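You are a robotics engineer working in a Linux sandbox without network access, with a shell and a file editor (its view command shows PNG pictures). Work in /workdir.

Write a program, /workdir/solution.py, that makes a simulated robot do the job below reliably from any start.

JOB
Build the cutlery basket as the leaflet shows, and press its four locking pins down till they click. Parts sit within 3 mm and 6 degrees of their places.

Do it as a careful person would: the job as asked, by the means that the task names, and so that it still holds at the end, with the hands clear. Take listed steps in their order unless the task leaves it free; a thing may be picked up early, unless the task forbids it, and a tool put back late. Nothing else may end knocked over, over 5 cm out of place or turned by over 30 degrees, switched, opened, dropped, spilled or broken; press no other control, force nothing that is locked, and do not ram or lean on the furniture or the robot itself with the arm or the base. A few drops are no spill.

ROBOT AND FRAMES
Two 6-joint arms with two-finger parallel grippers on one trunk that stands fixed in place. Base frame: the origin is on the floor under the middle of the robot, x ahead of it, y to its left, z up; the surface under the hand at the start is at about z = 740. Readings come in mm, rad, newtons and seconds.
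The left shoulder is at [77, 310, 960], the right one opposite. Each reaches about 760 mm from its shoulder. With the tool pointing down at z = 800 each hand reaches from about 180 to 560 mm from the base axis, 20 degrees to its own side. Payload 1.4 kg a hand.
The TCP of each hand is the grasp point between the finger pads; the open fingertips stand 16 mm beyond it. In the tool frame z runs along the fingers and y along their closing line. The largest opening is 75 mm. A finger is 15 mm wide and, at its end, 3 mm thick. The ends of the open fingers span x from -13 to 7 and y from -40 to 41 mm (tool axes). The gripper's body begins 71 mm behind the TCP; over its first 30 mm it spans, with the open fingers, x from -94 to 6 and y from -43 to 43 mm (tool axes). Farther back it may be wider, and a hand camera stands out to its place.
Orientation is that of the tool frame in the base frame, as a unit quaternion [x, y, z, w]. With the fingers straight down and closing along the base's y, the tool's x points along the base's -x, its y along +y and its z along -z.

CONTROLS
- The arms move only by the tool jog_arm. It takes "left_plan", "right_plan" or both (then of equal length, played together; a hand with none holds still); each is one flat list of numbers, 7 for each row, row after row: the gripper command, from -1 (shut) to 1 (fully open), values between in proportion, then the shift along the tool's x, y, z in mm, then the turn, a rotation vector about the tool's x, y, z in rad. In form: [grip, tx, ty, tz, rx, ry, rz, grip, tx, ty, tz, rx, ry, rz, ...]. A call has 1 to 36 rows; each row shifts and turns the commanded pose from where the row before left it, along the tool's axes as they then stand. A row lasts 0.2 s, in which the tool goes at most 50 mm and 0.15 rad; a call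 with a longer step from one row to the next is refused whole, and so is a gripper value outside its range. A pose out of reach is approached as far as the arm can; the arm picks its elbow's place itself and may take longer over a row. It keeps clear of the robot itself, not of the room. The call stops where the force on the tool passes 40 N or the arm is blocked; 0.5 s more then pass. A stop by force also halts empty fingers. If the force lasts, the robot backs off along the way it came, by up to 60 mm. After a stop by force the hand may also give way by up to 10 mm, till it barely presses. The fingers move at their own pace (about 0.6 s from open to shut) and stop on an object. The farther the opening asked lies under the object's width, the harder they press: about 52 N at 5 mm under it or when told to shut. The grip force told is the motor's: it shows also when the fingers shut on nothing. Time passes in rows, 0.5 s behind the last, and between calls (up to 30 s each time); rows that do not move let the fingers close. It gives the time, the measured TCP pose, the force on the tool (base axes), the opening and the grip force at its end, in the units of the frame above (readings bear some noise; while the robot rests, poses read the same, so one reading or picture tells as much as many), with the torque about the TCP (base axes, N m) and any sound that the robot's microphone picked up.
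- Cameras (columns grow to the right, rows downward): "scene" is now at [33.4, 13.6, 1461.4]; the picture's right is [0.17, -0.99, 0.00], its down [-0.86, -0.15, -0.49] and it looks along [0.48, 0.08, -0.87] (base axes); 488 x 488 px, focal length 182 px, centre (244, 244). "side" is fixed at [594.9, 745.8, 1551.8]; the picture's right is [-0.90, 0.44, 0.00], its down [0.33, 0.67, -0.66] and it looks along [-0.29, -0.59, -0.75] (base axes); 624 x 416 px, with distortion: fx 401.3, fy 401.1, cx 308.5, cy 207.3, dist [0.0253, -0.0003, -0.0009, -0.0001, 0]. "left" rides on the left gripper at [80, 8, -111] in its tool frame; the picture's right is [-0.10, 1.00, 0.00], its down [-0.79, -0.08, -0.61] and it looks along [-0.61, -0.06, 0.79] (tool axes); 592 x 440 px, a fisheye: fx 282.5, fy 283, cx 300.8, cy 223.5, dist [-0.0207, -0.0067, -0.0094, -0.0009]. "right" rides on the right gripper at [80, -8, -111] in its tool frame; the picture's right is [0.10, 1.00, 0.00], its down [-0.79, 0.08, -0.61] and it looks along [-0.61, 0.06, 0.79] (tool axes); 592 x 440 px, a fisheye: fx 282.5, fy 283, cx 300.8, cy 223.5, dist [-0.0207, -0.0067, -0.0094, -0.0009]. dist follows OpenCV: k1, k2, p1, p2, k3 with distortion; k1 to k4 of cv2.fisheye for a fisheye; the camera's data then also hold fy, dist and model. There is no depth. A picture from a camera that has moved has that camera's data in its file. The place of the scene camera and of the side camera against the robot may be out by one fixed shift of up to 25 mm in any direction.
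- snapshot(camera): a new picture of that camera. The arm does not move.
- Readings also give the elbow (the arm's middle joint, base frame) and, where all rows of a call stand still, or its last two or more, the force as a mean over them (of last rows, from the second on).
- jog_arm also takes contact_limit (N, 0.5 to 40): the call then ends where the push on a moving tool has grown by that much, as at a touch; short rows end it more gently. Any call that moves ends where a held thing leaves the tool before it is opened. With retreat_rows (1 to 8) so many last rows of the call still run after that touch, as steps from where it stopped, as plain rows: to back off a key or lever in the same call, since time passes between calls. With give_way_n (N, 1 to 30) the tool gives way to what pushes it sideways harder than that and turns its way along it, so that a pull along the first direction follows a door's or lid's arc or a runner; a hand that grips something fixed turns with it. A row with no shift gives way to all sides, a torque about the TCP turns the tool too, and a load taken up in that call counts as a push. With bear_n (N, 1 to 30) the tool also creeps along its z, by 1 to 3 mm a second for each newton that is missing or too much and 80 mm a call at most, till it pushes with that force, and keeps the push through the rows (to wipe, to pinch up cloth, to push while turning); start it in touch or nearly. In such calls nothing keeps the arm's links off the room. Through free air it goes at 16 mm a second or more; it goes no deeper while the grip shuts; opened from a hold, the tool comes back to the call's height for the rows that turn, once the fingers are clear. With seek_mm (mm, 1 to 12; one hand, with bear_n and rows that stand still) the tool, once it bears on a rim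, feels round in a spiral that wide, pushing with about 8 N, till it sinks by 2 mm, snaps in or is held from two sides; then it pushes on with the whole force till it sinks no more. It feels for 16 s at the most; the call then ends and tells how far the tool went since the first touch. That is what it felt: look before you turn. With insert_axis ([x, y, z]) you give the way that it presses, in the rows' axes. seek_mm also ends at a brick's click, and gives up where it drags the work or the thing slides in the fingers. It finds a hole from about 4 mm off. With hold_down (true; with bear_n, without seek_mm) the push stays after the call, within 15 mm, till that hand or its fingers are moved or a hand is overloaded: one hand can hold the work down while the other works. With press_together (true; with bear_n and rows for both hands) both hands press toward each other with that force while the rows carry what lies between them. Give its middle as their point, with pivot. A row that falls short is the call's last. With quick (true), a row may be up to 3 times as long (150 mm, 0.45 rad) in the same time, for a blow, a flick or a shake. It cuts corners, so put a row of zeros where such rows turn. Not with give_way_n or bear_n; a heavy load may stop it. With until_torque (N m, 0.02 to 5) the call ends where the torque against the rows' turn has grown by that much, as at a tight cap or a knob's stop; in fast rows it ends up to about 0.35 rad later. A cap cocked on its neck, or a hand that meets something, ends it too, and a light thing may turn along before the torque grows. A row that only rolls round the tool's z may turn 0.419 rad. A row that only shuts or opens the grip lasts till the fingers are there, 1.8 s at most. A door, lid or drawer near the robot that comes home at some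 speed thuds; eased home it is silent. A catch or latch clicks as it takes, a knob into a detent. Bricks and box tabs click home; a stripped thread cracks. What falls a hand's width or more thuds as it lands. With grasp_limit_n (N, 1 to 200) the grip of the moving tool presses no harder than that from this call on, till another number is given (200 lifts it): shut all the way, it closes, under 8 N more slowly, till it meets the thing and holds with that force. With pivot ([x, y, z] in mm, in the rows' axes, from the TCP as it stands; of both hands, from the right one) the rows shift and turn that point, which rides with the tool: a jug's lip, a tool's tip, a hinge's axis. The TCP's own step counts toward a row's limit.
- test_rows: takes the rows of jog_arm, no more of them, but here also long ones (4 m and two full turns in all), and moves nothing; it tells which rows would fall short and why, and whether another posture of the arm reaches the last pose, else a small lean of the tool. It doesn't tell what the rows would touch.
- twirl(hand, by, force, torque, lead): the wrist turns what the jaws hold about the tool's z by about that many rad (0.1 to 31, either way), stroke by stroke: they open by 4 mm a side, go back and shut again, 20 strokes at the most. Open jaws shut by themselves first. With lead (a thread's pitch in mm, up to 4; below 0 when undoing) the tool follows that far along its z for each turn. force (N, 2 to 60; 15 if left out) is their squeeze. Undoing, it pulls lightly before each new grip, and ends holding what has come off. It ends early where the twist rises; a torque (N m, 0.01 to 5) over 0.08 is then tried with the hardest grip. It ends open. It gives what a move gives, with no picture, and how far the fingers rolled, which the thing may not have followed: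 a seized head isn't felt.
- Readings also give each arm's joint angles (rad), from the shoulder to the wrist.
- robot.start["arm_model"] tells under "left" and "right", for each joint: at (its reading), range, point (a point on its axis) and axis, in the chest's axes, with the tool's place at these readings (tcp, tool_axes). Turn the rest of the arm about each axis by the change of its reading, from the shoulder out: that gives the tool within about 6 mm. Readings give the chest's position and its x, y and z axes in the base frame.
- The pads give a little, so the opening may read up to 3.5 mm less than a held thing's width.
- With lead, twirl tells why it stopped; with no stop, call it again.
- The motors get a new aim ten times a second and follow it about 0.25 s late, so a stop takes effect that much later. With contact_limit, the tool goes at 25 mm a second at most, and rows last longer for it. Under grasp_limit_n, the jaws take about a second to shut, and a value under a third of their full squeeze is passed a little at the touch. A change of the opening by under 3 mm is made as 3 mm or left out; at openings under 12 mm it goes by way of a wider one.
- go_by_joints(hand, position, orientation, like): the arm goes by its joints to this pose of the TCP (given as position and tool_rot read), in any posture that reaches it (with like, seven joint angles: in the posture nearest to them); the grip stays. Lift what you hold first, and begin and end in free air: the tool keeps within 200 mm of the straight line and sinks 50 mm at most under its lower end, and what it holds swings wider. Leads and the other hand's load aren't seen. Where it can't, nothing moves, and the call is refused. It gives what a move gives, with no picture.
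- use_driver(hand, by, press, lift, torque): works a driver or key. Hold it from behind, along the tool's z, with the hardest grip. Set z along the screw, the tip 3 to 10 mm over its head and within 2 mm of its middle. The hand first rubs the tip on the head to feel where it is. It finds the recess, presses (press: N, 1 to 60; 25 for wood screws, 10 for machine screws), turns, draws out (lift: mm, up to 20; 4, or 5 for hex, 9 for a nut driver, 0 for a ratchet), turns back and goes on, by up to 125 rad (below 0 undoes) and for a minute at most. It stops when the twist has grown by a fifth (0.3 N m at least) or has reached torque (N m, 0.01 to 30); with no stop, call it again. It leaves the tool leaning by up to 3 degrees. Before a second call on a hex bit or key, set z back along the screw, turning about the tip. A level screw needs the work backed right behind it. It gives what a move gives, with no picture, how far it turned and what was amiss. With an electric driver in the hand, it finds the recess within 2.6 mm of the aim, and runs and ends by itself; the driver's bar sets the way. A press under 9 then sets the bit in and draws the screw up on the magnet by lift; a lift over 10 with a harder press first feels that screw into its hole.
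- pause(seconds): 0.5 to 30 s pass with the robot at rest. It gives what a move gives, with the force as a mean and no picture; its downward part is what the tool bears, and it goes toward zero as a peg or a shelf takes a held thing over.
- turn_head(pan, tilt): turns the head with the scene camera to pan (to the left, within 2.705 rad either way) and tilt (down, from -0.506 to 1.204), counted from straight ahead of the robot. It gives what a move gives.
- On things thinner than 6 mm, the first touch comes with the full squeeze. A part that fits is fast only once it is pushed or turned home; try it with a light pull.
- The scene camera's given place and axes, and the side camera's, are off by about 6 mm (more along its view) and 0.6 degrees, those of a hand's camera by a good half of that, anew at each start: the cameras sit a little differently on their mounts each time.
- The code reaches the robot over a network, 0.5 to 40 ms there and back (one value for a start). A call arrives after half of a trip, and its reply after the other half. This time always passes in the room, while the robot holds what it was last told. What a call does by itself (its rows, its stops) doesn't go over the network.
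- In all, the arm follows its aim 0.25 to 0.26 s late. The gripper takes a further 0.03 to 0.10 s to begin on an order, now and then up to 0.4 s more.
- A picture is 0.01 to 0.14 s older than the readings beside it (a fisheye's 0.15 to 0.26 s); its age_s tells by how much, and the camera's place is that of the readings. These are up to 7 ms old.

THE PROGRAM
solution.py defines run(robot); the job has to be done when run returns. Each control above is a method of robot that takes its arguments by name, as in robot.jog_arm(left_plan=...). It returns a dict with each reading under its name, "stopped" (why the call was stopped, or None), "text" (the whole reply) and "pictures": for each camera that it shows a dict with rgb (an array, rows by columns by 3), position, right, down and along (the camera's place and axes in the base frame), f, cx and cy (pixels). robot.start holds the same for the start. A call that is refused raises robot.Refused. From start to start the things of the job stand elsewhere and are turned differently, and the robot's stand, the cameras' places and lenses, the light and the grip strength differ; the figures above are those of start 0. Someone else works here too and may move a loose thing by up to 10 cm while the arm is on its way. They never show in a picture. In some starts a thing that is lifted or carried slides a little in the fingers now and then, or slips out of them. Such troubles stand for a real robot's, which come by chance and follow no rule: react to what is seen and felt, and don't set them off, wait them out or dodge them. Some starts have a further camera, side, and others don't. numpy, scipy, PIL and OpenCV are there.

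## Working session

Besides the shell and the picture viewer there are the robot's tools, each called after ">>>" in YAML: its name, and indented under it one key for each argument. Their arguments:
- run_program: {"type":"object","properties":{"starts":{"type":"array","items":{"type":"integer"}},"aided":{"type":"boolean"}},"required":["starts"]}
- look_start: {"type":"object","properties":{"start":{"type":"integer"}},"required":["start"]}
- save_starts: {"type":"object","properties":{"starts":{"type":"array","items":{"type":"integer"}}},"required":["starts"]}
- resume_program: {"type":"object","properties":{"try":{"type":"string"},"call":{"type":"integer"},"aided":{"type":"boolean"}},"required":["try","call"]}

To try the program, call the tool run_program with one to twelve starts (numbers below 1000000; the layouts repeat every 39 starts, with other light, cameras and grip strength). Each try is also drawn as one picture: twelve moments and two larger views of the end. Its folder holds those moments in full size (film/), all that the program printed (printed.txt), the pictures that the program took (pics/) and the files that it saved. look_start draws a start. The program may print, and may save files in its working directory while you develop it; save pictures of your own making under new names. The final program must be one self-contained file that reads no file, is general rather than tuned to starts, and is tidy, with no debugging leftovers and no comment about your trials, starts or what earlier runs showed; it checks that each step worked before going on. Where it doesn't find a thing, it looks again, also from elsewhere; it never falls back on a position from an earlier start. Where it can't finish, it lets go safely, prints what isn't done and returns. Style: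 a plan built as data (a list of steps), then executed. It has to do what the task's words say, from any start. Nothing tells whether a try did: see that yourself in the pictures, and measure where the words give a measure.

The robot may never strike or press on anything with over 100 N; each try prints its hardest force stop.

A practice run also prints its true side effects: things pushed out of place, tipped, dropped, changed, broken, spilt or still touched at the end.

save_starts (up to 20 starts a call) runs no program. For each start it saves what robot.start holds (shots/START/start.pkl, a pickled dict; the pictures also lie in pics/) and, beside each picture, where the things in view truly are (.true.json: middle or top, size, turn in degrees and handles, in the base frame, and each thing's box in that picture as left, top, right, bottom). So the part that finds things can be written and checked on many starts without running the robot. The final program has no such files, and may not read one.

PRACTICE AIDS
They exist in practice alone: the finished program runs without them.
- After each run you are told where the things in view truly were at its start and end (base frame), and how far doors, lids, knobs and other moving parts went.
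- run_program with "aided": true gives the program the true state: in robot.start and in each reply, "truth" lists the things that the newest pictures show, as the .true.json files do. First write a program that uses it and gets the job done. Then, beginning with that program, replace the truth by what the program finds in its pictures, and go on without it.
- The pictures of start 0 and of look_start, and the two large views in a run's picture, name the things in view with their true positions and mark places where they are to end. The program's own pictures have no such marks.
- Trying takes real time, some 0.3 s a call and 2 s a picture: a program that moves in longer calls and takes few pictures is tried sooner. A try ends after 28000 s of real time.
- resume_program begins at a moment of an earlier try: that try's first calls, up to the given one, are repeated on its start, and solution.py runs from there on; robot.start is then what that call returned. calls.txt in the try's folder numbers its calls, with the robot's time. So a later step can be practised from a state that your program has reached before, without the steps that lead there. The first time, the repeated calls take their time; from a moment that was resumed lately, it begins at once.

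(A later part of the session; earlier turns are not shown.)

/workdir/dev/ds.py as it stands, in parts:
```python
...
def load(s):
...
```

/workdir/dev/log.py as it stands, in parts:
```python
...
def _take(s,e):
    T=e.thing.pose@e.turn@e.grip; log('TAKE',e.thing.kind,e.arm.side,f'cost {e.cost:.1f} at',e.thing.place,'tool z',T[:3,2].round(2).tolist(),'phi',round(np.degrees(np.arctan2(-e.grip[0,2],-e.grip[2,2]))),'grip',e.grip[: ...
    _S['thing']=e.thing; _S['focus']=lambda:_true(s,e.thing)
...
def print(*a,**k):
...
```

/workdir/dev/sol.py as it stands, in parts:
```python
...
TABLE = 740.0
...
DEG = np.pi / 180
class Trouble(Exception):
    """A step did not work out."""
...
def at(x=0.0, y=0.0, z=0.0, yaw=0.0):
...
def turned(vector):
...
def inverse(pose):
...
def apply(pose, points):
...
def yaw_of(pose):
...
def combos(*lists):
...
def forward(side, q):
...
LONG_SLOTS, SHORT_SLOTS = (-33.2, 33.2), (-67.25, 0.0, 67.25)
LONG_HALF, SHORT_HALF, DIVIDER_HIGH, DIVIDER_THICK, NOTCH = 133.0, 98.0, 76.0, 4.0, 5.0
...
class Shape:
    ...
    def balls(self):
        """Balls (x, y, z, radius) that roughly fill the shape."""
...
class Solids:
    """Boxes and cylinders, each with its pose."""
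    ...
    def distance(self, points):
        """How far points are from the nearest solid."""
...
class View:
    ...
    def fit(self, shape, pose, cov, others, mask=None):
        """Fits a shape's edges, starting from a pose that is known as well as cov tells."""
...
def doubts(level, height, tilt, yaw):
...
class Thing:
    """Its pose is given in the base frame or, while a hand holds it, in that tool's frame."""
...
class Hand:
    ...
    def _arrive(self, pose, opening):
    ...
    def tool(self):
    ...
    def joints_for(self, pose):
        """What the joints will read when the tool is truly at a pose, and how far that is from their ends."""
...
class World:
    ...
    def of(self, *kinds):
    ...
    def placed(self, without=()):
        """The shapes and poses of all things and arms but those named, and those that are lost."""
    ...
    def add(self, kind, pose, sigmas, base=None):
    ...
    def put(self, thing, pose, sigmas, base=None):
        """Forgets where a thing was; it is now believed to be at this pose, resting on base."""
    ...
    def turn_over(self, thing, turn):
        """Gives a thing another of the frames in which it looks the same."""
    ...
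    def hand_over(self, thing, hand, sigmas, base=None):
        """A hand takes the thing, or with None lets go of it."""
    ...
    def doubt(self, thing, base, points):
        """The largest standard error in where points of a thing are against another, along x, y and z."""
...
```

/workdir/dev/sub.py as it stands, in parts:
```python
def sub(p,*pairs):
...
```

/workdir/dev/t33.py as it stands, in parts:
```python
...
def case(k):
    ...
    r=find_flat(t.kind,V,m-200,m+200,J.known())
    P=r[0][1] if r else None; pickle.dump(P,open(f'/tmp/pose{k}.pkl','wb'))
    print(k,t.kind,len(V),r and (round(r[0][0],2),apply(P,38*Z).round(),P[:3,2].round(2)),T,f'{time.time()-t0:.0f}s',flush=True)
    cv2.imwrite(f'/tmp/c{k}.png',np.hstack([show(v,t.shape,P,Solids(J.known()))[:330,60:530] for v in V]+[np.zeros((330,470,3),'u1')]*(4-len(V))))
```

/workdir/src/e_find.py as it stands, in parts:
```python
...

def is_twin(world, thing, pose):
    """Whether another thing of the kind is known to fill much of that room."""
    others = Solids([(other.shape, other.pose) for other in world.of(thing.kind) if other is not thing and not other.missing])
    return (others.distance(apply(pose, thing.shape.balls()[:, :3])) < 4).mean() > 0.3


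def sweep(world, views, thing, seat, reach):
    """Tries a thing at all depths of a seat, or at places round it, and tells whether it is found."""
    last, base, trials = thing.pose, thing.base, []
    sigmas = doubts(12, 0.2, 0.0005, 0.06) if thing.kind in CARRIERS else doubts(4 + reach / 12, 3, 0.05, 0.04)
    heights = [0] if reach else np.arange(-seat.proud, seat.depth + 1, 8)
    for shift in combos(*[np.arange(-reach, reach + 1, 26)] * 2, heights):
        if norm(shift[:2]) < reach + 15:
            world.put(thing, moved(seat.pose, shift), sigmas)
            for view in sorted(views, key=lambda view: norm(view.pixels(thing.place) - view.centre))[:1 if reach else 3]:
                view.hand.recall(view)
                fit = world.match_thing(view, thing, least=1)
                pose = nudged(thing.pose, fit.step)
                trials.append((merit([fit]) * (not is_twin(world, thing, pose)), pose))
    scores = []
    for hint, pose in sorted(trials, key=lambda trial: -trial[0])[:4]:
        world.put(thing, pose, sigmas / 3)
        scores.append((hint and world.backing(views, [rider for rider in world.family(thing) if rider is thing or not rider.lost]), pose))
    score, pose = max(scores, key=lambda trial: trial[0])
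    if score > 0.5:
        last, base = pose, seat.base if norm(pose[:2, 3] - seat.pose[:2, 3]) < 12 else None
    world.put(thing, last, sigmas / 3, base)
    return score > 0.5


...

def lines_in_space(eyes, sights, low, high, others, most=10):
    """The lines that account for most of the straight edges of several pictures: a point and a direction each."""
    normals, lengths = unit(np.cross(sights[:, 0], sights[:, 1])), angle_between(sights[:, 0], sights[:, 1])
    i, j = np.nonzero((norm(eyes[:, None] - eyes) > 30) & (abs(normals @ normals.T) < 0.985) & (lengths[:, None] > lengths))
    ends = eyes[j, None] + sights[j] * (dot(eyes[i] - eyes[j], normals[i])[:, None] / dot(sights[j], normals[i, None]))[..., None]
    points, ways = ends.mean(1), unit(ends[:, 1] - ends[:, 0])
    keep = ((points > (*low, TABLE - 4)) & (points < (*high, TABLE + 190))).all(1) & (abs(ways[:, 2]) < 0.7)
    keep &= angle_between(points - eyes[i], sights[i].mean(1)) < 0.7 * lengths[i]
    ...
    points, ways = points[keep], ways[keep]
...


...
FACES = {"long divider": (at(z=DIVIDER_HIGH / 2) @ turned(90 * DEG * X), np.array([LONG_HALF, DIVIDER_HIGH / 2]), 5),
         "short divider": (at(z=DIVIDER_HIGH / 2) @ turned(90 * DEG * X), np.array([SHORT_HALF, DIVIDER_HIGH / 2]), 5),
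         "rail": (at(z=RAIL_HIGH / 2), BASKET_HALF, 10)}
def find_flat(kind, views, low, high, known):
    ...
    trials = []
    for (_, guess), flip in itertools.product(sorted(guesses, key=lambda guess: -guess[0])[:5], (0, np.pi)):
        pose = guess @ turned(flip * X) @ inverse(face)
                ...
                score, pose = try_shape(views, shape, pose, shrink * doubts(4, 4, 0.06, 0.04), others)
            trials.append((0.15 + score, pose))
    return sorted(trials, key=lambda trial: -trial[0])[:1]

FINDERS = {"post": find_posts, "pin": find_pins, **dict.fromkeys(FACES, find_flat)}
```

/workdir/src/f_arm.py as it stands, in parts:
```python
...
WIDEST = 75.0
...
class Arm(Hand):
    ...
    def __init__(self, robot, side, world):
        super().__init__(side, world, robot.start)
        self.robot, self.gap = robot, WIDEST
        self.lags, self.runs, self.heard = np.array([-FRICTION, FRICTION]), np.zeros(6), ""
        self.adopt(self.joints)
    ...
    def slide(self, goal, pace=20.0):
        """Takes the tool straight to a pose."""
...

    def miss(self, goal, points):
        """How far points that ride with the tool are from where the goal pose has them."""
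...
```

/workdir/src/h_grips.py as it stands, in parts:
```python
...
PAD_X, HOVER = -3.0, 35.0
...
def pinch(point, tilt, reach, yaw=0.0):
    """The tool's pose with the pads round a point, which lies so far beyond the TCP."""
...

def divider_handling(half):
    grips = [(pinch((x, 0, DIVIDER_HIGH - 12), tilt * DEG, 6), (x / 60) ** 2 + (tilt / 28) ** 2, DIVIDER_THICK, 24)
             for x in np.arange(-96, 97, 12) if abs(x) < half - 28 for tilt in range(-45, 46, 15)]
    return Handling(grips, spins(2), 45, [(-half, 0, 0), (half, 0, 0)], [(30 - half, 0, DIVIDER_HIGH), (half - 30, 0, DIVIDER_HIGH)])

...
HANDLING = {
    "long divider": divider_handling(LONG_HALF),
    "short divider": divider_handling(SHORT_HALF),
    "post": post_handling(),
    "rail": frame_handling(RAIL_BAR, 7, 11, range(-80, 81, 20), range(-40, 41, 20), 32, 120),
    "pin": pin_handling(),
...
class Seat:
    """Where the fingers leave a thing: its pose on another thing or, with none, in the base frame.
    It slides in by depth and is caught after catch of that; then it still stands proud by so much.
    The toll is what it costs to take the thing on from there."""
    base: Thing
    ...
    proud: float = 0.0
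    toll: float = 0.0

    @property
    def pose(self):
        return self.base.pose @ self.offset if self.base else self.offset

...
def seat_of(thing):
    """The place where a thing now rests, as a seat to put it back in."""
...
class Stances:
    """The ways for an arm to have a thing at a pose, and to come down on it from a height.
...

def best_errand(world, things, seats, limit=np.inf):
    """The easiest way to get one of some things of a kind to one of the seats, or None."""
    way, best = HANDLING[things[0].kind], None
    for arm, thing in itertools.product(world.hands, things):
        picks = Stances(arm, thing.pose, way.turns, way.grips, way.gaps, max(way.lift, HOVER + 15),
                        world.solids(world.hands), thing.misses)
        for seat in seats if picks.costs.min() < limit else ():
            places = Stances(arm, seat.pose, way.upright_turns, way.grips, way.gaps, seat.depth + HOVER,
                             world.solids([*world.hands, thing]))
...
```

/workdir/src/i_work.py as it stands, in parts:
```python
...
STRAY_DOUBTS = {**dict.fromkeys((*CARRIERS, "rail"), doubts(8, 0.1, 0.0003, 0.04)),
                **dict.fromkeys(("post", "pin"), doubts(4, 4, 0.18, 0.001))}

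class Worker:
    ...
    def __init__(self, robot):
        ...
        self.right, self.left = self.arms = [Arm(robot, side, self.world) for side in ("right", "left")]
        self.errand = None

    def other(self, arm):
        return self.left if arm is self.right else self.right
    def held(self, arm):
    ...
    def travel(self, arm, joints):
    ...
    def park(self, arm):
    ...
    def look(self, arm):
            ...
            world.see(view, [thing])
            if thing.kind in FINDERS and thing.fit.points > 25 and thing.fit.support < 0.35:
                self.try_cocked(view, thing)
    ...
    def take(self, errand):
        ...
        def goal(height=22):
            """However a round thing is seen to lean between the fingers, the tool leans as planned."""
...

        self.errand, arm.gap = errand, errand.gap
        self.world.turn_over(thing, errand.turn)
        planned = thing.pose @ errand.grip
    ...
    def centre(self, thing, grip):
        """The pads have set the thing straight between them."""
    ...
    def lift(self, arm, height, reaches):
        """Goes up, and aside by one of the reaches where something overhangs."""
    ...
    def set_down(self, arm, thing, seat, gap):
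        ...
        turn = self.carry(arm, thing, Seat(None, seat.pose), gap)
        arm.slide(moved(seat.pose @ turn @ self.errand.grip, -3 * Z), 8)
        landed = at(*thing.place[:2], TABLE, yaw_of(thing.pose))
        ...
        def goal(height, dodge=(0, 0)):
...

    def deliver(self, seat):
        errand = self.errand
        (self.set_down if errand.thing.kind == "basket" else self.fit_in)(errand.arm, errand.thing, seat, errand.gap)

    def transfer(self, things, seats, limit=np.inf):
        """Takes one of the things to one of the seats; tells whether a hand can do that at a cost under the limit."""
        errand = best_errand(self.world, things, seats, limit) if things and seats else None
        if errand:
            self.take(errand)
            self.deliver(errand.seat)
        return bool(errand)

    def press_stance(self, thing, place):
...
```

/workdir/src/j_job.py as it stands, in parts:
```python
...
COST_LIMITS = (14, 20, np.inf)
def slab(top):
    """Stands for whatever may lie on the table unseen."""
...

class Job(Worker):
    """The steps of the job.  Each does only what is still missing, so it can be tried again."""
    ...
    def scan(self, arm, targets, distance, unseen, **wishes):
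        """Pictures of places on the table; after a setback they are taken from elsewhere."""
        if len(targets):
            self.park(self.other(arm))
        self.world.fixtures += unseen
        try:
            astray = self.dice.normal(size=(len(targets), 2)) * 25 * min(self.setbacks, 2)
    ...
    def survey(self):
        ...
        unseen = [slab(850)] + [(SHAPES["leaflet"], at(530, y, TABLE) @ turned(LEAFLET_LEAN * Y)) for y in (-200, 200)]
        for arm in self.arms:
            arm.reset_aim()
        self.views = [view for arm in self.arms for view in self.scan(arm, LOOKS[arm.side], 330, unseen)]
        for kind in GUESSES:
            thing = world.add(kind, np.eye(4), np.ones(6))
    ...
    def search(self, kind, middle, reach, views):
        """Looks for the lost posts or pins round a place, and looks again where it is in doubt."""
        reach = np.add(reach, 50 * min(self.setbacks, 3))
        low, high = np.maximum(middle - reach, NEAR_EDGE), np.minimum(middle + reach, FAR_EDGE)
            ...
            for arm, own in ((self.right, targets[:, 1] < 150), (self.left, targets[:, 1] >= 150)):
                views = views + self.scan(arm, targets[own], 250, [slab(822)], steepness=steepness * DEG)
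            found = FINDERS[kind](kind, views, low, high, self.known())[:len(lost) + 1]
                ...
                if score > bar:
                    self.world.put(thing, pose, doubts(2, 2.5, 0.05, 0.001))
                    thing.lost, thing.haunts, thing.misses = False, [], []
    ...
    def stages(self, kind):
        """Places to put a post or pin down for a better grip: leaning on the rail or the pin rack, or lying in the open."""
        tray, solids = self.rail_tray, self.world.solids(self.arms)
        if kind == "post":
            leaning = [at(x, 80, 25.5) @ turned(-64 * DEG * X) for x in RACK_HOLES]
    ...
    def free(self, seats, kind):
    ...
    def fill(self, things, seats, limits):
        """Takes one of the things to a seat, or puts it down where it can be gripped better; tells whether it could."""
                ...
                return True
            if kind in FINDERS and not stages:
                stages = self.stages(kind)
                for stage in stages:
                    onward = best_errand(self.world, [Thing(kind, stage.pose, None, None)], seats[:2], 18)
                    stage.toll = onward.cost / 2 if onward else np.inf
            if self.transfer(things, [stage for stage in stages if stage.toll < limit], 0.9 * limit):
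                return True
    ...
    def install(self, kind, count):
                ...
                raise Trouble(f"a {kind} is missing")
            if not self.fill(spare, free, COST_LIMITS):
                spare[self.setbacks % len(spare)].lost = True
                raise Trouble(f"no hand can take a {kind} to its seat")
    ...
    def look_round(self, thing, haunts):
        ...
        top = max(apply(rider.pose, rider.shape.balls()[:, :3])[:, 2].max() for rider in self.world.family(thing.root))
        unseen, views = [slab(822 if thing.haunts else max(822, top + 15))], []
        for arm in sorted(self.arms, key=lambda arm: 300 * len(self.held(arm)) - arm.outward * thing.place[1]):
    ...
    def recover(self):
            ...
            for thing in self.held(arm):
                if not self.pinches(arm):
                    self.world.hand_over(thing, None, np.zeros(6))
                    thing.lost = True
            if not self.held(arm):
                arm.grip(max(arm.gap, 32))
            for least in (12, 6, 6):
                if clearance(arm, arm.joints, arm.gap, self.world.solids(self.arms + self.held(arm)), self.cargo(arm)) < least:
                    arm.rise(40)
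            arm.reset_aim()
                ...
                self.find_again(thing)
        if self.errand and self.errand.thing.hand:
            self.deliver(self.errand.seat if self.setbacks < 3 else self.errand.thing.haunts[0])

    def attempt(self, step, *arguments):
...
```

View /tmp/m.png

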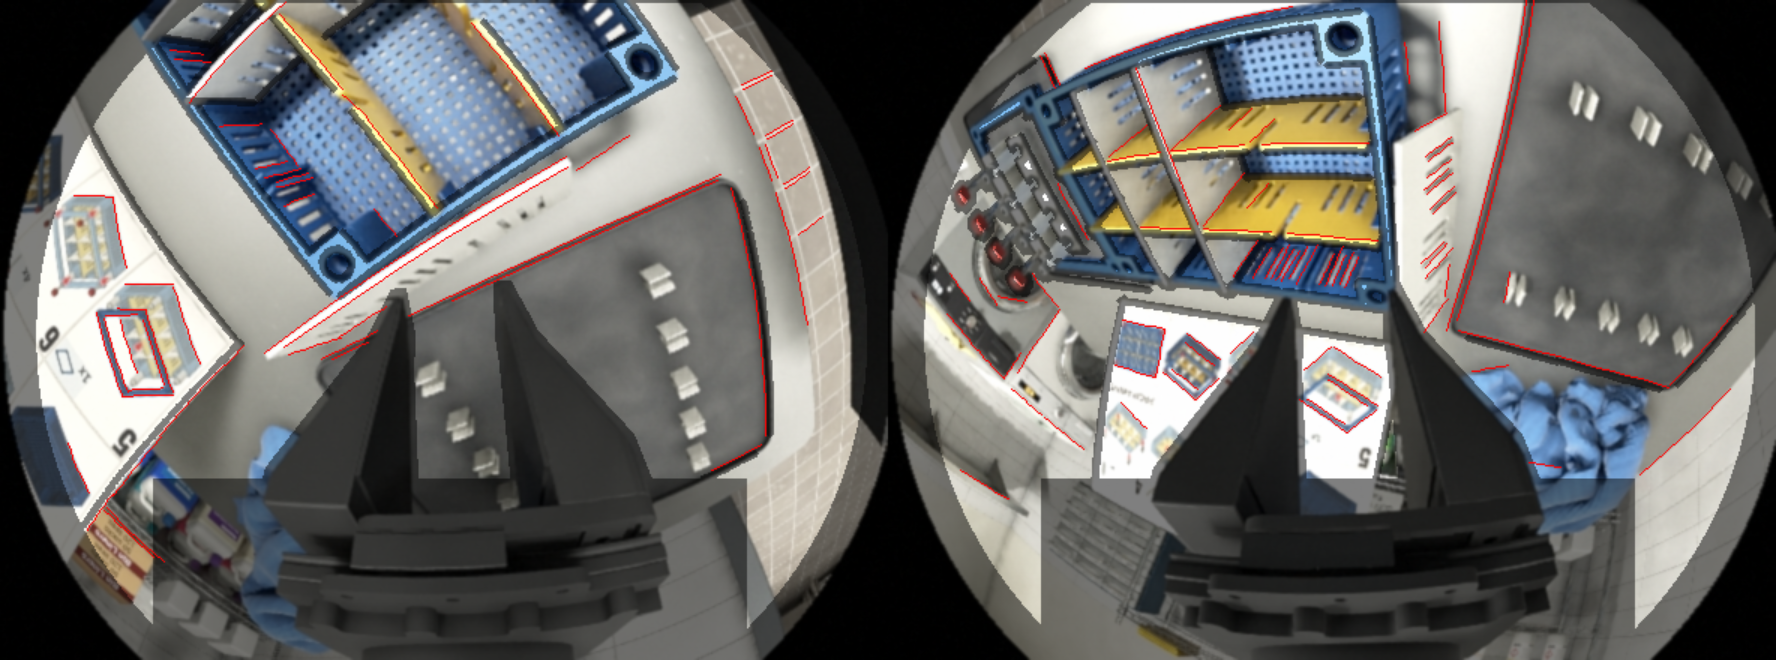

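```bash
cd /workdir/dev; python3 - <<'E'
from sub import sub
sub('src/e_find.py',
"def lines_in_space(eyes, sights, low, high, others, most=10):","def lines_in_space(eyes, sights, low, high, others, most=16):",
"key=lambda guess: -guess[0])[:5], (0, np.pi)):","key=lambda guess: -guess[0])[:7], (0, np.pi)):",
'''            trials.append((0.15 + score, pose))
''','''            centres = apply(pose, shape.balls()[:, :3])
            if -4 < np.minimum(others.distance(centres), centres[:, 2] - TABLE).min() < 26 and not is_twin(shape, pose, known):
                trials.append((0.1 + score, pose))
''',
'''def is_twin(world, thing, pose):
    """Whether another thing of the kind is known to fill much of that room."""
    others = Solids([(other.shape, other.pose) for other in world.of(thing.kind) if other is not thing and not other.missing])
    return (others.distance(apply(pose, thing.shape.balls()[:, :3])) < 4).mean() > 0.3
''','''def is_twin(shape, pose, known):
    """Whether a known thing of the same shape fills much of that room."""
    return (Solids([other for other in known if other[0] is shape]).distance(apply(pose, shape.balls()[:, :3])) < 4).mean() > 0.3
''',
"is_twin(world, thing, pose)), pose))","is_twin(thing.shape, pose, world.placed([thing, *world.hands]))), pose))")

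sub('src/h_grips.py',
'''def divider_handling(half):
    grips = [(pinch((x, 0, DIVIDER_HIGH - 12), tilt * DEG, 6), (x / 60) ** 2 + (tilt / 28) ** 2, DIVIDER_THICK, 24)
             for x in np.arange(-96, 97, 12) if abs(x) < half - 28 for tilt in range(-45, 46, 15)]
''','''def divider_handling(half, notches, height):
    """A divider is held by its top edge.  One that lies flat is pinched from notch to end, or from notch to notch."""
    grips = [(pinch((x, 0, DIVIDER_HIGH - 12), tilt * DEG, 6), (x / 60) ** 2 + (tilt / 28) ** 2, DIVIDER_THICK, 24)
             for x in np.arange(-96, 97, 12) if abs(x) < half - 28 for tilt in range(-45, 46, 15)]
    for a, b in np.reshape([-half, *np.add.outer(notches, (-NOTCH / 2, NOTCH / 2)).ravel(), half], (-1, 2)):
        at_end = half in (-a, b)
        for yaw, tilt, reach in combos((-90, 90), np.arange(-45, 46, 15), (9, 13, 16)):
            if reach < 16 or abs(tilt) > 20:
                grip = at((a + b) / 2, 0, height) @ turned(90 * DEG * X) @ pinch(0 * Z, tilt * DEG, reach, yaw * DEG)
                grips.append((grip, 6 - 3 * at_end + (tilt / 22) ** 2 + (reach - 9) / 3, b - a, b - a + 2.6 + 0.8 * at_end))
''',
"divider_handling(LONG_HALF)","divider_handling(LONG_HALF, SHORT_SLOTS, DIVIDER_HIGH - 20)",
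"divider_handling(SHORT_HALF)","divider_handling(SHORT_HALF, LONG_SLOTS, 20)",
'''    The toll is what it costs to take the thing on from there."""''',
'''    The toll is what it costs to take the thing on from there.  A seat with a taker lies in
    the air: that arm takes the thing over."""''',
'''    toll: float = 0.0

''','''    toll: float = 0.0
    taker: Arm = None
    onward: list = None

''',
'''def best_errand(world, things, seats, limit=np.inf):
    """The easiest way to get one of some things of a kind to one of the seats, or None."""
    way, best = HANDLING[things[0].kind], None
    for arm, thing in itertools.product(world.hands, things):
        picks = Stances(arm, thing.pose, way.turns, way.grips, way.gaps, max(way.lift, HOVER + 15),
                        world.solids(world.hands), thing.misses)
        for seat in seats if picks.costs.min() < limit else ():
''','''def best_errand(world, arms, things, seats, limit=np.inf):
    """The easiest way for one of the arms to get one of some things of a kind to one of the seats, or None."""
    way, best = HANDLING[things[0].kind], None
    for arm, thing in itertools.product(arms, things):
        ignored = [hand for hand in world.hands if hand is not thing.hand] + [thing] * ("divider" in thing.kind)
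        picks = Stances(arm, thing.pose, way.turns, way.grips, way.gaps, max(way.lift, HOVER + 15), world.solids(ignored), thing.misses)
        for seat in [seat for seat in seats if seat.taker is not arm and picks.costs.min() < limit]:
''')

sub('src/f_arm.py',"self.robot, self.gap = robot, WIDEST\n","self.robot, self.gap, self.errand = robot, WIDEST, None\n",
'''    def miss(self''','''    def pinches(self):
        return self.gap == 0 and max(self.errand.width - 4.5, 1.5) < self.opening < self.errand.width + 3

    def miss(self''')

sub('src/i_work.py',
'''                **dict.fromkeys(("post", "pin"), doubts(4, 4, 0.18, 0.001))}''','''                **dict.fromkeys(("long divider", "short divider"), doubts(4, 4, 0.08, 0.04)),
                **dict.fromkeys(("post", "pin"), doubts(4, 4, 0.18, 0.001))}''',
'''        self.errand = None

''','''
''',
"if thing.kind in FINDERS and thing.fit.points","if not HANDLING[thing.kind].flat and thing.fit.points",
'''            thing.lost = True
            raise Trouble(f"the {thing.kind} isn't where it was")

    def pinches(self, arm):
        return arm.gap == 0 and max(self.errand.width - 4.5, 1.5) < arm.opening < self.errand.width + 3
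''','''            thing.lost = not thing.hand
            raise Trouble(f"the {thing.kind} isn't where it was")
''',
'''        self.errand, arm.gap = errand, errand.gap
''','''        arm.errand, arm.gap, giver = errand, errand.gap, thing.hand
''',
'''        self.park(self.other(arm))
        self.travel(arm, arm.joints_for(goal(HOVER + 15))[0])
''','''        if not giver:
            self.park(self.other(arm))
        self.travel(arm, arm.joints_for(goal(HOVER + 15))[0])
''',
'''        if not self.pinches(arm):
            raise Trouble(f"the fingers have missed the {thing.kind}")
        thing.haunts = [seat_of(thing), errand.seat]
        thing.misses.pop()
        self.world.hand_over(thing, arm, np.zeros(6))
        self.centre(thing, errand.grip)
        self.lift(arm, way.lift, () if thing.haunts[0].base else (8, 16, 32))
''','''        if not arm.pinches():
            raise Trouble(f"the fingers have missed the {thing.kind}")
        thing.haunts = [thing.haunts[0] if giver else seat_of(thing), errand.seat]
        thing.misses.pop()
        self.world.hand_over(thing, arm, np.zeros(6))
        self.centre(thing, errand.grip)
        if giver:
            giver.grip(giver.errand.gap)
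            giver.slide(giver.tool() @ at(z=-45))
        else:
            self.lift(arm, way.lift, () if thing.haunts[0].base else (8, 16, 32))
''',
'''        if not self.pinches(arm):
            raise Trouble(f"the {thing.kind} has slipped out")''','''        if not arm.pinches():
            raise Trouble(f"the {thing.kind} has slipped out")''',
"turn @ self.errand.grip,","turn @ arm.errand.grip,",
'''    def deliver(self, seat):
        errand = self.errand
        (self.set_down if errand.thing.kind == "basket" else self.fit_in)(errand.arm, errand.thing, seat, errand.gap)

    def transfer(self, things, seats, limit=np.inf):
        """Takes one of the things to one of the seats; tells whether a hand can do that at a cost under the limit."""
        errand = best_errand(self.world, things, seats, limit) if things and seats else None
        if errand:
            self.take(errand)
            self.deliver(errand.seat)
        return bool(errand)
''','''    def pass_on(self, arm, thing, seat, gap):
        """Holds a thing up, and has the other hand take it from there."""
        self.carry(arm, thing, seat, gap)
        if not self.transfer([thing], seat.onward):
            raise Trouble(f"the {seat.taker.side} hand can't take the {thing.kind} over")

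    def deliver(self, errand, seat):
        skill = self.pass_on if seat.taker else self.set_down if errand.thing.kind == "basket" else self.fit_in
        skill(errand.arm, errand.thing, seat, errand.gap)

    def transfer(self, things, seats, limit=np.inf):
        """Takes one of the things to one of the seats; tells whether a hand can do that at a cost under the limit."""
        idle = [arm for arm in self.arms if not self.held(arm)]
        errand = best_errand(self.world, idle, things, seats, limit) if things and seats else None
        if errand:
            self.take(errand)
            self.deliver(errand, errand.seat)
        return bool(errand)
''')

sub('src/j_job.py',
'''        """Looks for the lost posts or pins round a place, and looks again where it is in doubt."""
''','''        """Looks for the lost parts of a kind round a place, and looks again where it is in doubt."""
''',
"self.scan(arm, targets[own], 250, [slab(822)], steepness","self.scan(arm, targets[own], 250, [slab(fallen_top(kind))], steepness",
"self.world.put(thing, pose, doubts(2, 2.5, 0.05, 0.001))","self.world.put(thing, pose, doubts(2, 2.5, 0.05, 0.02 * (kind in FACES)))",
'''class Job(Worker):''','''def fallen_top(kind):
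    """How high a fallen thing may reach; a flat one can come to stand on the basket."""
    return 880 if kind in FACES else 822


class Job(Worker):''',
"[slab(822 if thing.haunts else max(822, top + 15))]","[slab(fallen_top(thing.kind) if thing.haunts else max(822, top + 15))]",
'''        """Places to put a post or pin down for a better grip: leaning on the rail or the pin rack, or lying in the open."""
        tray, solids = self.rail_tray, self.world.solids(self.arms)
''','''        """Places to change the grip.  A flat thing is held up between the arms; a post or pin
        is leant on the rail or the pin rack, or laid down in the open."""
        tray, solids = self.rail_tray, self.world.solids(self.arms)
        if kind in FACES:
            return [Seat(None, at(x, 0, 900, yaw * DEG) @ turned(-taker.outward * lean * DEG * X), taker=taker)
                    for taker in self.arms for x, yaw, lean in combos((400,), (-40, -20, 0, 20, 40), (30,)) if kind != "rail"]
''',
'''            if kind in FINDERS and not stages:
                stages = self.stages(kind)
                for stage in stages:
                    onward = best_errand(self.world, [Thing(kind, stage.pose, None, None)], seats[:2], 18)
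                    stage.toll = onward.cost / 2 if onward else np.inf
''','''            if not stages:
                stages = self.stages(kind)
                for stage in stages:
                    onward = best_errand(self.world, [stage.taker] if stage.taker else self.arms, [Thing(kind, stage.pose, None, None)], seats[:2], 18)
                    stage.toll, stage.onward = onward.cost / 2 if onward else np.inf, seats
''',
'''            if not self.fill(spare, free, COST_LIMITS):
''','''            spare = [thing for thing in spare if kind in FACES and not thing.base] or spare
            if not self.fill(spare, free, COST_LIMITS):
''',
"if not self.pinches(arm):","if not arm.pinches():",
'''        if self.errand and self.errand.thing.hand:
            self.deliver(self.errand.seat if self.setbacks < 3 else self.errand.thing.haunts[0])
''','''        for arm in self.arms:
            for thing in self.held(arm):
                self.deliver(arm.errand, arm.errand.seat if self.setbacks < 3 else thing.haunts[0])
''')
E
./build.sh; grep -n "self.errand\|best_errand" ../src/*.py log.py drop.py t*.py | grep -v "^t" ; cat > t35.py <<'E'
from t33 import *
for k in sys.argv[1:]:
    J,t,V,T=case(k); P=pickle.load(open(f'/tmp/pose{k}.pkl','rb')); w=J.world; t0=time.time()
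    w.put(t,P,np.ones(6)); t.lost=False; t.misses=[]; J.setbacks=1; w.daring=1
    def take(e):
        T=e.thing.pose@e.turn@e.grip
        print(k,'TAKE',e.arm.side,f'cost {e.cost:.1f}','w',round(e.width,1),'tool z',T[:3,2].round(2),'grip',e.grip[:3,3].round(),'seat',e.seat.pose[:3,3].round(),e.seat.taker and (e.seat.taker.side,round(e.seat.toll,1),round(yaw_of(e.seat.pose)/DEG)),f'{time.time()-t0:.0f}s',flush=True)
        giver=e.thing.hand; e.arm.errand=e
        if giver: return
        w.turn_over(e.thing,e.turn); w.hand_over(e.thing,e.arm,np.zeros(6)); e.thing.own_pose=inverse(e.grip)
    def carry(arm,thing,seat,gap):
        way=HANDLING[thing.kind]; S=Stances(arm,seat.pose,way.upright_turns,inverse(thing.own_pose)[None],[gap],HOVER,w.solids([*J.arms,thing])); turn,c=S.best(0)
        q=S.joints[0,turn,2]; arm._arrive(forward(arm.side,q),arm.errand.width); print('   hold',q,round(c,1))
    J.take=take; J.carry=carry; J.fit_in=lambda *a:0
    seats=J.seats(t.kind)
    try: print('   ',J.fill([t],J.free(seats,t.kind),COST_LIMITS))
    except Trouble as e: print(e)
E
export OPENBLAS_NUM_THREADS=1; rm /tmp/case*.pkl; (python3 t33.py 41 42 46 47 49 50 & python3 t33.py 55 56 57 5 31 51; wait) 2>&1 | cut -c1-120;  (python3 t35.py 41 42 46 47 49 50 >/tmp/a & python3 t35.py 55 56 57 5 51 >/tmp/b; wait) 2>&1 | tail -30; cat /tmp/a /tmp/b
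```

```text
../src/f_arm.py:26:        self.robot, self.gap, self.errand = robot, WIDEST, None
../src/f_arm.py:144:        return self.gap == 0 and max(self.errand.width - 4.5, 1.5) < self.opening < self.errand.width + 3
../src/h_grips.py:168:def best_errand(world, arms, things, seats, limit=np.inf):
../src/i_work.py:294:        errand = best_errand(self.world, idle, things, seats, limit) if things and seats else None
../src/j_job.py:175:                    onward = best_errand(self.world, [stage.taker] if stage.taker else self.arms, [Thing(kind, stage.pose, None, None)], seats[:2], 18)
55 long divider 4 (np.float64(0.91), array([563., 144., 787.]), array([-0.03, -0.01,  1.  ])) (564, 145, 786) 3s
41 short divider 4 (np.float64(0.91), array([479., 221., 758.]), array([ 0.73,  0.69, -0.01])) (481, 220, 756) 3s
56 short divider 4 (np.float64(0.91), array([ 451., -101.,  825.]), array([-0.94, -0.33,  0.  ])) (449, -101, 823) 3s
42 long divider 4 (np.float64(0.85), array([395.,   8., 820.]), array([-0.89, -0.45, -0.07])) (393, 5, 819) 4s
57 long divider 4 (np.float64(0.78), array([528., 155., 785.]), array([-0.01,  0.01,  1.  ])) (525, 154, 782) 3s
46 short divider 4 (np.float64(0.86), array([515., 202., 743.]), array([-0.1 , -0.99,  0.01])) (515, 202, 742) 3s
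5 short divider 4 (np.float64(0.91), array([412., 245., 764.]), array([-0.08, -1.  ,  0.  ])) None 3s
47 long divider 4 (np.float64(0.93), array([408., 132., 848.]), array([ 0., -0.,  1.])) (409, 129, 848) 3s
31 short divider 4 (np.float64(0.37), array([381., 106., 872.]), array([0.36, 0.55, 0.75])) None 2s
51 long divider 4 (np.float64(0.58), array([307.,  71., 788.]), array([ 0.94, -0.3 ,  0.17])) None 3s
49 long divider 4 (np.float64(0.86), array([448.,  25., 820.]), array([-0.58, -0.81,  0.1 ])) (450, 24, 820) 4s
50 short divider 4 (np.float64(0.76), array([539., 424., 796.]), array([-0.  ,  0.67,  0.74])) (540, 422, 789) 2s
41 TAKE left cost 7.3 w 62.3 tool z [-0.11  0.09 -0.99] grip [-67.  -9.  17.] seat [400.   0. 900.] ('right', np.float64(2.5), 40) 1s
   hold [ 0.49  0.13  2.11 -0.17  1.22 -0.21] 0.6
41 TAKE right cost 5.1 w 4.0 tool z [ 0.1   0.65 -0.75] grip [-6.  0. 68.] seat [292.  13. 744.] None 1s
    True
42 TAKE left cost 8.7 w 63.2 tool z [ 0.08 -0.01 -1.  ] grip [101.  -9.  59.] seat [400.   0. 900.] ('right', np.float64(2.4), -20) 1s
   hold [0.42 0.29 1.96 0.81 0.5  1.71] 2.3
42 TAKE right cost 3.7 w 4.0 tool z [ 0.17  0.47 -0.87] grip [-3.  0. 70.] seat [376. -63. 744.] None 1s
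    True
46 TAKE left cost 18.0 w 62.3 tool z [-0.   -0.01 -1.  ] grip [ 67. -13.  23.] seat [400.   0. 900.] ('right', np.float64(2.0), -20) 1s
   hold [0.36 0.44 1.87 0.82 0.5  1.57] 2.1
46 TAKE right cost 4.1 w 4.0 tool z [ 0.41  0.37 -0.84] grip [-16.   0.  69.] seat [396. -45. 744.] None 1s
    True
47 TAKE left cost 2.0 w 4.0 tool z [ 0.07 -0.25 -0.97] grip [-4.  0. 69.] seat [384.  43. 744.] None 0s
    True
49 TAKE left cost 6.9 w 63.2 tool z [-0.16 -0.   -0.99] grip [101.  -9.  53.] seat [400.   0. 900.] ('right', np.float64(2.0), 20) 1s
   hold [ 0.85 -0.03  2.14 -0.01  1.22 -0.15] 0.6
49 TAKE right cost 4.1 w 4.0 tool z [ 0.08  0.54 -0.84] grip [-4.  0. 69.] seat [360. -60. 744.] None 1s
    True
50 TAKE left cost 7.7 w 62.3 tool z [-0.01  0.74 -0.67] grip [-67.  -9.  17.] seat [400.   0. 900.] ('right', np.float64(2.4), 40) 1s
   hold [ 0.48  0.16  2.08 -0.13  1.23 -0.14] 0.6
50 TAKE right cost 5.0 w 4.0 tool z [ 0.1   0.65 -0.75] grip [-6.  0. 68.] seat [454. -28. 744.] None 1s
    True
55 TAKE left cost 11.5 w 4.0 tool z [ 0.29  0.02 -0.96] grip [-88.   0.  69.] seat [457. -87. 745.] None 0s
    True
56 TAKE right cost 10.7 w 62.3 tool z [ 0.24  0.07 -0.97] grip [67. -8. 25.] seat [400.   0. 900.] ('left', np.float64(2.3), 20) 2s
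   hold [0.4  0.93 0.87 1.28 0.78 1.66] 2.0
56 TAKE left cost 4.3 w 4.0 tool z [ 0.41 -0.37 -0.84] grip [-16.   0.  69.] seat [302. -87. 745.] None 2s
    True
57 TAKE left cost 2.7 w 4.0 tool z [ 0.5   0.02 -0.86] grip [-18.   0.  68.] seat [442. -93. 744.] None 0s
    True
5 TAKE left cost 7.3 w 62.3 tool z [ 0.16 -0.02 -0.99] grip [-67.  -9.  17.] seat [400.   0. 900.] ('right', np.float64(2.5), 40) 1s
   hold [ 0.46  0.22  2.01 -0.03  1.21 -0.19] 0.6
5 TAKE right cost 5.2 w 4.0 tool z [ 0.1   0.65 -0.75] grip [-6.  0. 68.] seat [293.   6. 745.] None 1s
    True
51 TAKE right cost 8.6 w 63.2 tool z [ 0.24  0.21 -0.95] grip [-101.   -9.   53.] seat [400.   0. 900.] ('left', np.float64(2.1), -20) 1s
   hold [ 0.85 -0.01  2.12  0.03  1.23 -0.16] 0.6
51 TAKE left cost 4.4 w 4.0 tool z [ 0.08 -0.54 -0.84] grip [-4.  0. 69.] seat [304.  60. 744.] None 1s
    True
```

```bash
cd /workdir; ls; wc -l src/*; cat dev/build.sh; cat dev/drop.py; echo ------; cat dev/drop1.py; echo -----; cat dev/log.py
```

```text
dev
old
pics
runs
shots
solution.py
src
start0
tr.py
tr2.py
   199 src/a_base.py
   278 src/b_models.py
   205 src/c_view.py
   313 src/d_world.py
   380 src/e_find.py
   150 src/f_arm.py
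   112 src/g_plan.py
   196 src/h_grips.py
   356 src/i_work.py
   376 src/j_job.py
  2565 total
#!/bin/bash
cd /workdir; cat src/[a-z]_*.py > dev/sol.py; cp dev/sol.py solution.py; for f in "$@"; do cat $f >> solution.py; done


# ---- dev: lets go of a part on the way
_D={'armed':False,'n':0,'done':False}
def _seed(J): return np.random.default_rng(int(abs(J.robot.start['left_position'][0])*100)+int(abs(J.robot.start['right_position'][1])*10))
_carry=Worker.carry
def carry(s,arm,thing,seat,gap):
    if DROP_KIND(thing.kind) and not _D['done']:
        rng=_seed(s); which=rng.integers(DROP_COUNT); share=rng.uniform(.15,.9)
        if _D['n']==which:
            _D['done']=True; play=arm.play
            def cut(aims,rests=1):
                arm.play=play; del arm.play
                aims=np.array(aims); p=forward(arm.side,aims)[:,:3,3]; d=np.cumsum([0,*norm(np.diff(p,axis=0))]); k=max(1,int(np.searchsorted(d,share*d[-1])))
                spy=s.robot; jog=spy.r.jog_arm
                class R:
                    def __getattr__(_,n): return getattr(real,n)
                    def jog_arm(_,**kw):
                        rows=np.reshape(kw[arm.side+'_plan'],(-1,7)); rows[-3:,0]=2*(s.errand.width+9)/75-1
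                        return real.jog_arm(**{arm.side+'_plan':rows.ravel().tolist()})
                real=spy.r; spy.r=R()
                try: arm.play(aims[:k+2][-35:] if k<33 else aims[:k+2],0)
                finally: spy.r=real
                log('DROP',thing.kind,_D['n'],round(share,2),thing.place); arm.adopt(arm.joints); arm.gap=s.errand.width+9
                raise Trouble('dropped for the test')
            s.park(s.other(arm)); arm.play=cut
        _D['n']+=1
    return _carry(s,arm,thing,seat,gap)
Worker.carry=carry
------
DROP_KIND=lambda k:'divider' in k
DROP_COUNT=5
PLAN[:]=[p for p in PLAN if p[1] in (Job.survey,Job.bring_basket) or 'divider' in p[0]]
def find_again(s,thing):
    if 'divider' not in thing.kind: return _fa(s,thing)
    arm=s.errand.arm; p=thing.place[:2][None]
    s.scan(arm,p,300,[slab(850)])
    for az in (0,120,240):
        w=rot(Z*az*DEG)@X
        s.scan(arm,p,300,[slab(850)],steepness=55*DEG,wish=lambda sights:-3*sights@w)
    log('TRUTH',[t for t in _S.get('truth') or [] if t['name']==thing.kind]); raise SystemError('end')
_fa=Job.find_again; Job.find_again=find_again
-----


# ---- dev logging
import pickle,time,traceback,sys
np.set_printoptions(precision=1,suppress=True,linewidth=220)
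_F=open('log.txt','w',buffering=1); _S={'t':0,'n':0,'call':0}
def log(*a): print(f"[{_S['t']:.0f}|{_S['call']}]",*a,file=_F)
def _draw(view,w,gamma=.7):
    im=(255*(np.clip(view.rgb[...,::-1],0,255)/255)**gamma).astype('u1').copy()
    for t in w.things:
        if t.fit is None or not t.fit.points or t.lost: continue
        px=view.outline(t.shape,t.pose,w.solids([t,view.hand]),view.free)[0]
        col=(0,255,0) if t.fit.used else (255,0,255)
        for p in px: im[int(p[1]+.5),int(p[0]+.5)]=col
    return im
def _wrap(cls,name,after=None,before=None):
    f=getattr(cls,name)
    def g(s,*a,**k):
        if before: before(s,*a,**k)
        r=f(s,*a,**k)
        if after: after(s,r,*a,**k)
        return r
    setattr(cls,name,g)
class Spy:
    def __init__(s,r): s.r=r; s.start=r.start; s.Refused=r.Refused
    def __getattr__(s,n):
        def f(**k):
            _S['call']+=1
            r=getattr(s.r,n)(**k); _S['t']=r.get('t',_S['t']); _S['truth']=r.get('truth',_S.get('truth'))
            if n!='snapshot':
                for l in r['text'].split('\n'):
                    if l.strip() and not l.startswith(('t:','left_','right_','chest','head pan','left joints allow','right joints allow')) and (l not in _S.setdefault('seen',set()) or 'heard' in l or 'stopped' in l):
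                        _S['seen'].add(l); log('  TEXT',l[:200])
            else:
                for t in r.get('truth') or []:
                    o=_S.setdefault('tr',{}).setdefault(t['name'],[]); c=np.array(t['centre'])
                    if ('tray' in t['name'] or 'basket' in t['name']) and o and norm(o[-1]-c)>2.5: log('  TRUEMOVE',t['name'],o[-1],c)
                    if not o or norm(o[-1]-c)>2.5: o.append(c)
            return r
        return f
def _tag(t): return t.kind.split()[0][:2]+('T' if 'tray' in t.kind else '')
def _look(s,v,arm):
    _S['n']+=1; cv2.imwrite(f"v{_S['n']:03d}.jpg",_draw(v,s.world),[1,88])
    log(f"  v{_S['n']} {arm.side[0]}",' '.join(f"{_tag(t)}{'*' if t.hand else ''}:{t.fit.points}/{t.fit.support:.2f}{'' if t.fit.used else '!'}"+(f"({norm(t.fit.step[:3]):.1f})" if t.fit.used and norm(t.fit.step[:3])>1 else '') for t in s.world.things if t.fit and (t is _S.get('thing') or t.fit.points>20 and (t.kind=='basket' or not t.fit.used or norm(t.fit.step[:3])>1.5))),_S.get('focus',str)())
_wrap(Worker,'look',_look)
def _run(A,r,goal,points,beyond=0):
    m=A.miss(raised(goal,-beyond),points); log('  run',beyond,m[0],m[-1] if len(m)>1 else '')
_wrap(Arm,'run_in',_run)
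_wrap(Arm,'push',lambda A,r,f,p,**k: log('  push',f,apply(A.tool(),p),'F',np.array(A.reply[A.side+'_contact_force'])))
_wrap(Arm,'grip',lambda A,r,g: log('  grip',g,round(A.opening,1)))
def _true(s,t):
    tr=_S.get('truth') or []; ref=s.basket if norm(t.place-s.basket.place)<230 and t is not s.basket else s.rail_tray
    b=[x for x in tr if x['name'].endswith(ref.kind)]; c=[x for x in tr if x['name'].endswith(t.kind)]
    if not b or not c: return ''
    mid={'post':0,'pin':49,'rail':7,'basket':35}.get(t.kind,38); est=apply(t.pose,mid*Z)-apply(ref.pose,(35 if ref is s.basket else 22)*Z)
    c=min(c,key=lambda x:norm(np.array(x['centre'])-b[0]['centre']-est))
    return f"t-e {np.array(c['centre'])-b[0]['centre']-est} tilt {c['tilt']}"
def _take(s,e):
    T=e.thing.pose@e.turn@e.grip; log('TAKE',e.thing.kind,e.arm.side,f'cost {e.cost:.1f} at',e.thing.place,'tool z',T[:3,2].round(2).tolist(),'phi',round(np.degrees(np.arctan2(-e.grip[0,2],-e.grip[2,2]))),'grip',e.grip[:3,3],e.gap,'q',e.arm.joints_for(T)[0])
    _S['thing']=e.thing; _S['focus']=lambda:_true(s,e.thing)
_wrap(Worker,'take',None,_take)
def _focus(s,t,seat):
    def focus():
        p=seat.misfit(t)
        return f"rel {p[0]}{p[-1] if len(p)>1 else ''} sd {s.world.doubt(t,seat.base,HANDLING[t.kind].points)} {('in '+str(t.own_pose[:3,3])) if t.hand else ''} {_true(s,t)}" if abs(p[:,:2]).max()<30 else ''
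    _S['thing']=t; _S['focus']=focus
def _fit(s,arm,t,seat,gap):
    log('FIT',t.kind,'seat',seat.pose[:3,3],seat.base and seat.base.kind); _focus(s,t,seat)
_wrap(Worker,'fit_in',None,_fit)
def _press(s,t,seat,end,f):
    log('PRESS',t.kind,t.place,round(seat.misfit(t)[end,2],1)); _focus(s,t,seat)
_wrap(Worker,'press_stance',lambda s,r,*a: log('  stance',r[0].side,r[1][:3,2].round(2).tolist()))
_wrap(Worker,'press',None,_press)
_wrap(Job,'find_again',lambda s,r,t: log('FOUND',t.kind,t.place),lambda s,t: log('SEEK',t.kind,t.place))
_wrap(Job,'search',lambda s,r,k,*a: log('POSTS',[(p.place.round().tolist(),round(np.degrees(np.arccos(abs(p.pose[2,2]))))) for p in s.world.of(k)]))
def _logged(name,show):
    f=globals()[name]
    def g(*a,**k):
        r=f(*a,**k); show(r,*a); return r
    globals()[name]=g
for _k,_n in (('post','find_posts'),('pin','find_pins')):
    _logged(_n,lambda r,*a: log('  loose',[(round(float(x),2),p[:3,3].round().tolist()) for x,p in r[:5]])); FINDERS[_k]=globals()[_n]
_logged('sweep',lambda r,w,v,t,seat,reach: log('  sweep',t.kind,reach,r,t.place,round(w.backing(v,[t]),2)))
_wrap(World,'reconsider',lambda w,r,v,t,*a: log('  RECON',t.kind,t.place-_S['was']) if norm(t.place-_S['was'])>2 else 0,lambda w,v,t,*a: _S.update(was=t.place.copy()))
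_logged('discover',lambda r,w,v,t: log('  discover',t.kind,r,t.place))
_try=try_shape
def try_shape(views,shape,guess,sig,others):
    r=_try(views,shape,guess,sig,others)
    if sys._getframe(1).f_code.co_name=='count_posts': log('  rack',round(r[0],2),r[1][:3,3]-guess[:3,3])
    return r
_print=print
def print(*a,**k):
    if not k: log('PRINT',*a)
    _print(*a,**k)
_run_plan=run
def run(robot):
    t0=time.time()
    try: _run_plan(Spy(robot))
    except Exception as e:
        log(traceback.format_exc()); print(repr(e))
    print(_S['t'],_S['n'],round(time.time()-t0))
class _Pk(pickle.Pickler):
    def persistent_id(s,o):
        if isinstance(o,type) and globals().get(o.__name__) is o: return 'c:'+o.__name__
        if type(o) in (Spy,View): return 'n:'
        if type(o) is dict and 'pictures' in o: return 'n:'
        if type(o) is Shape:
            for k,v in SHAPES.items():
                if o is v: return 's:'+k
def _dump(s):
    try:
        _S['dumps']=_S.get('dumps',0)+1; _Pk(open(f"job{_S['call']}.pkl",'wb')).dump(s)
    except Exception as e: log('nodump',repr(e))
_wrap(Job,'recover',None,_dump)
```

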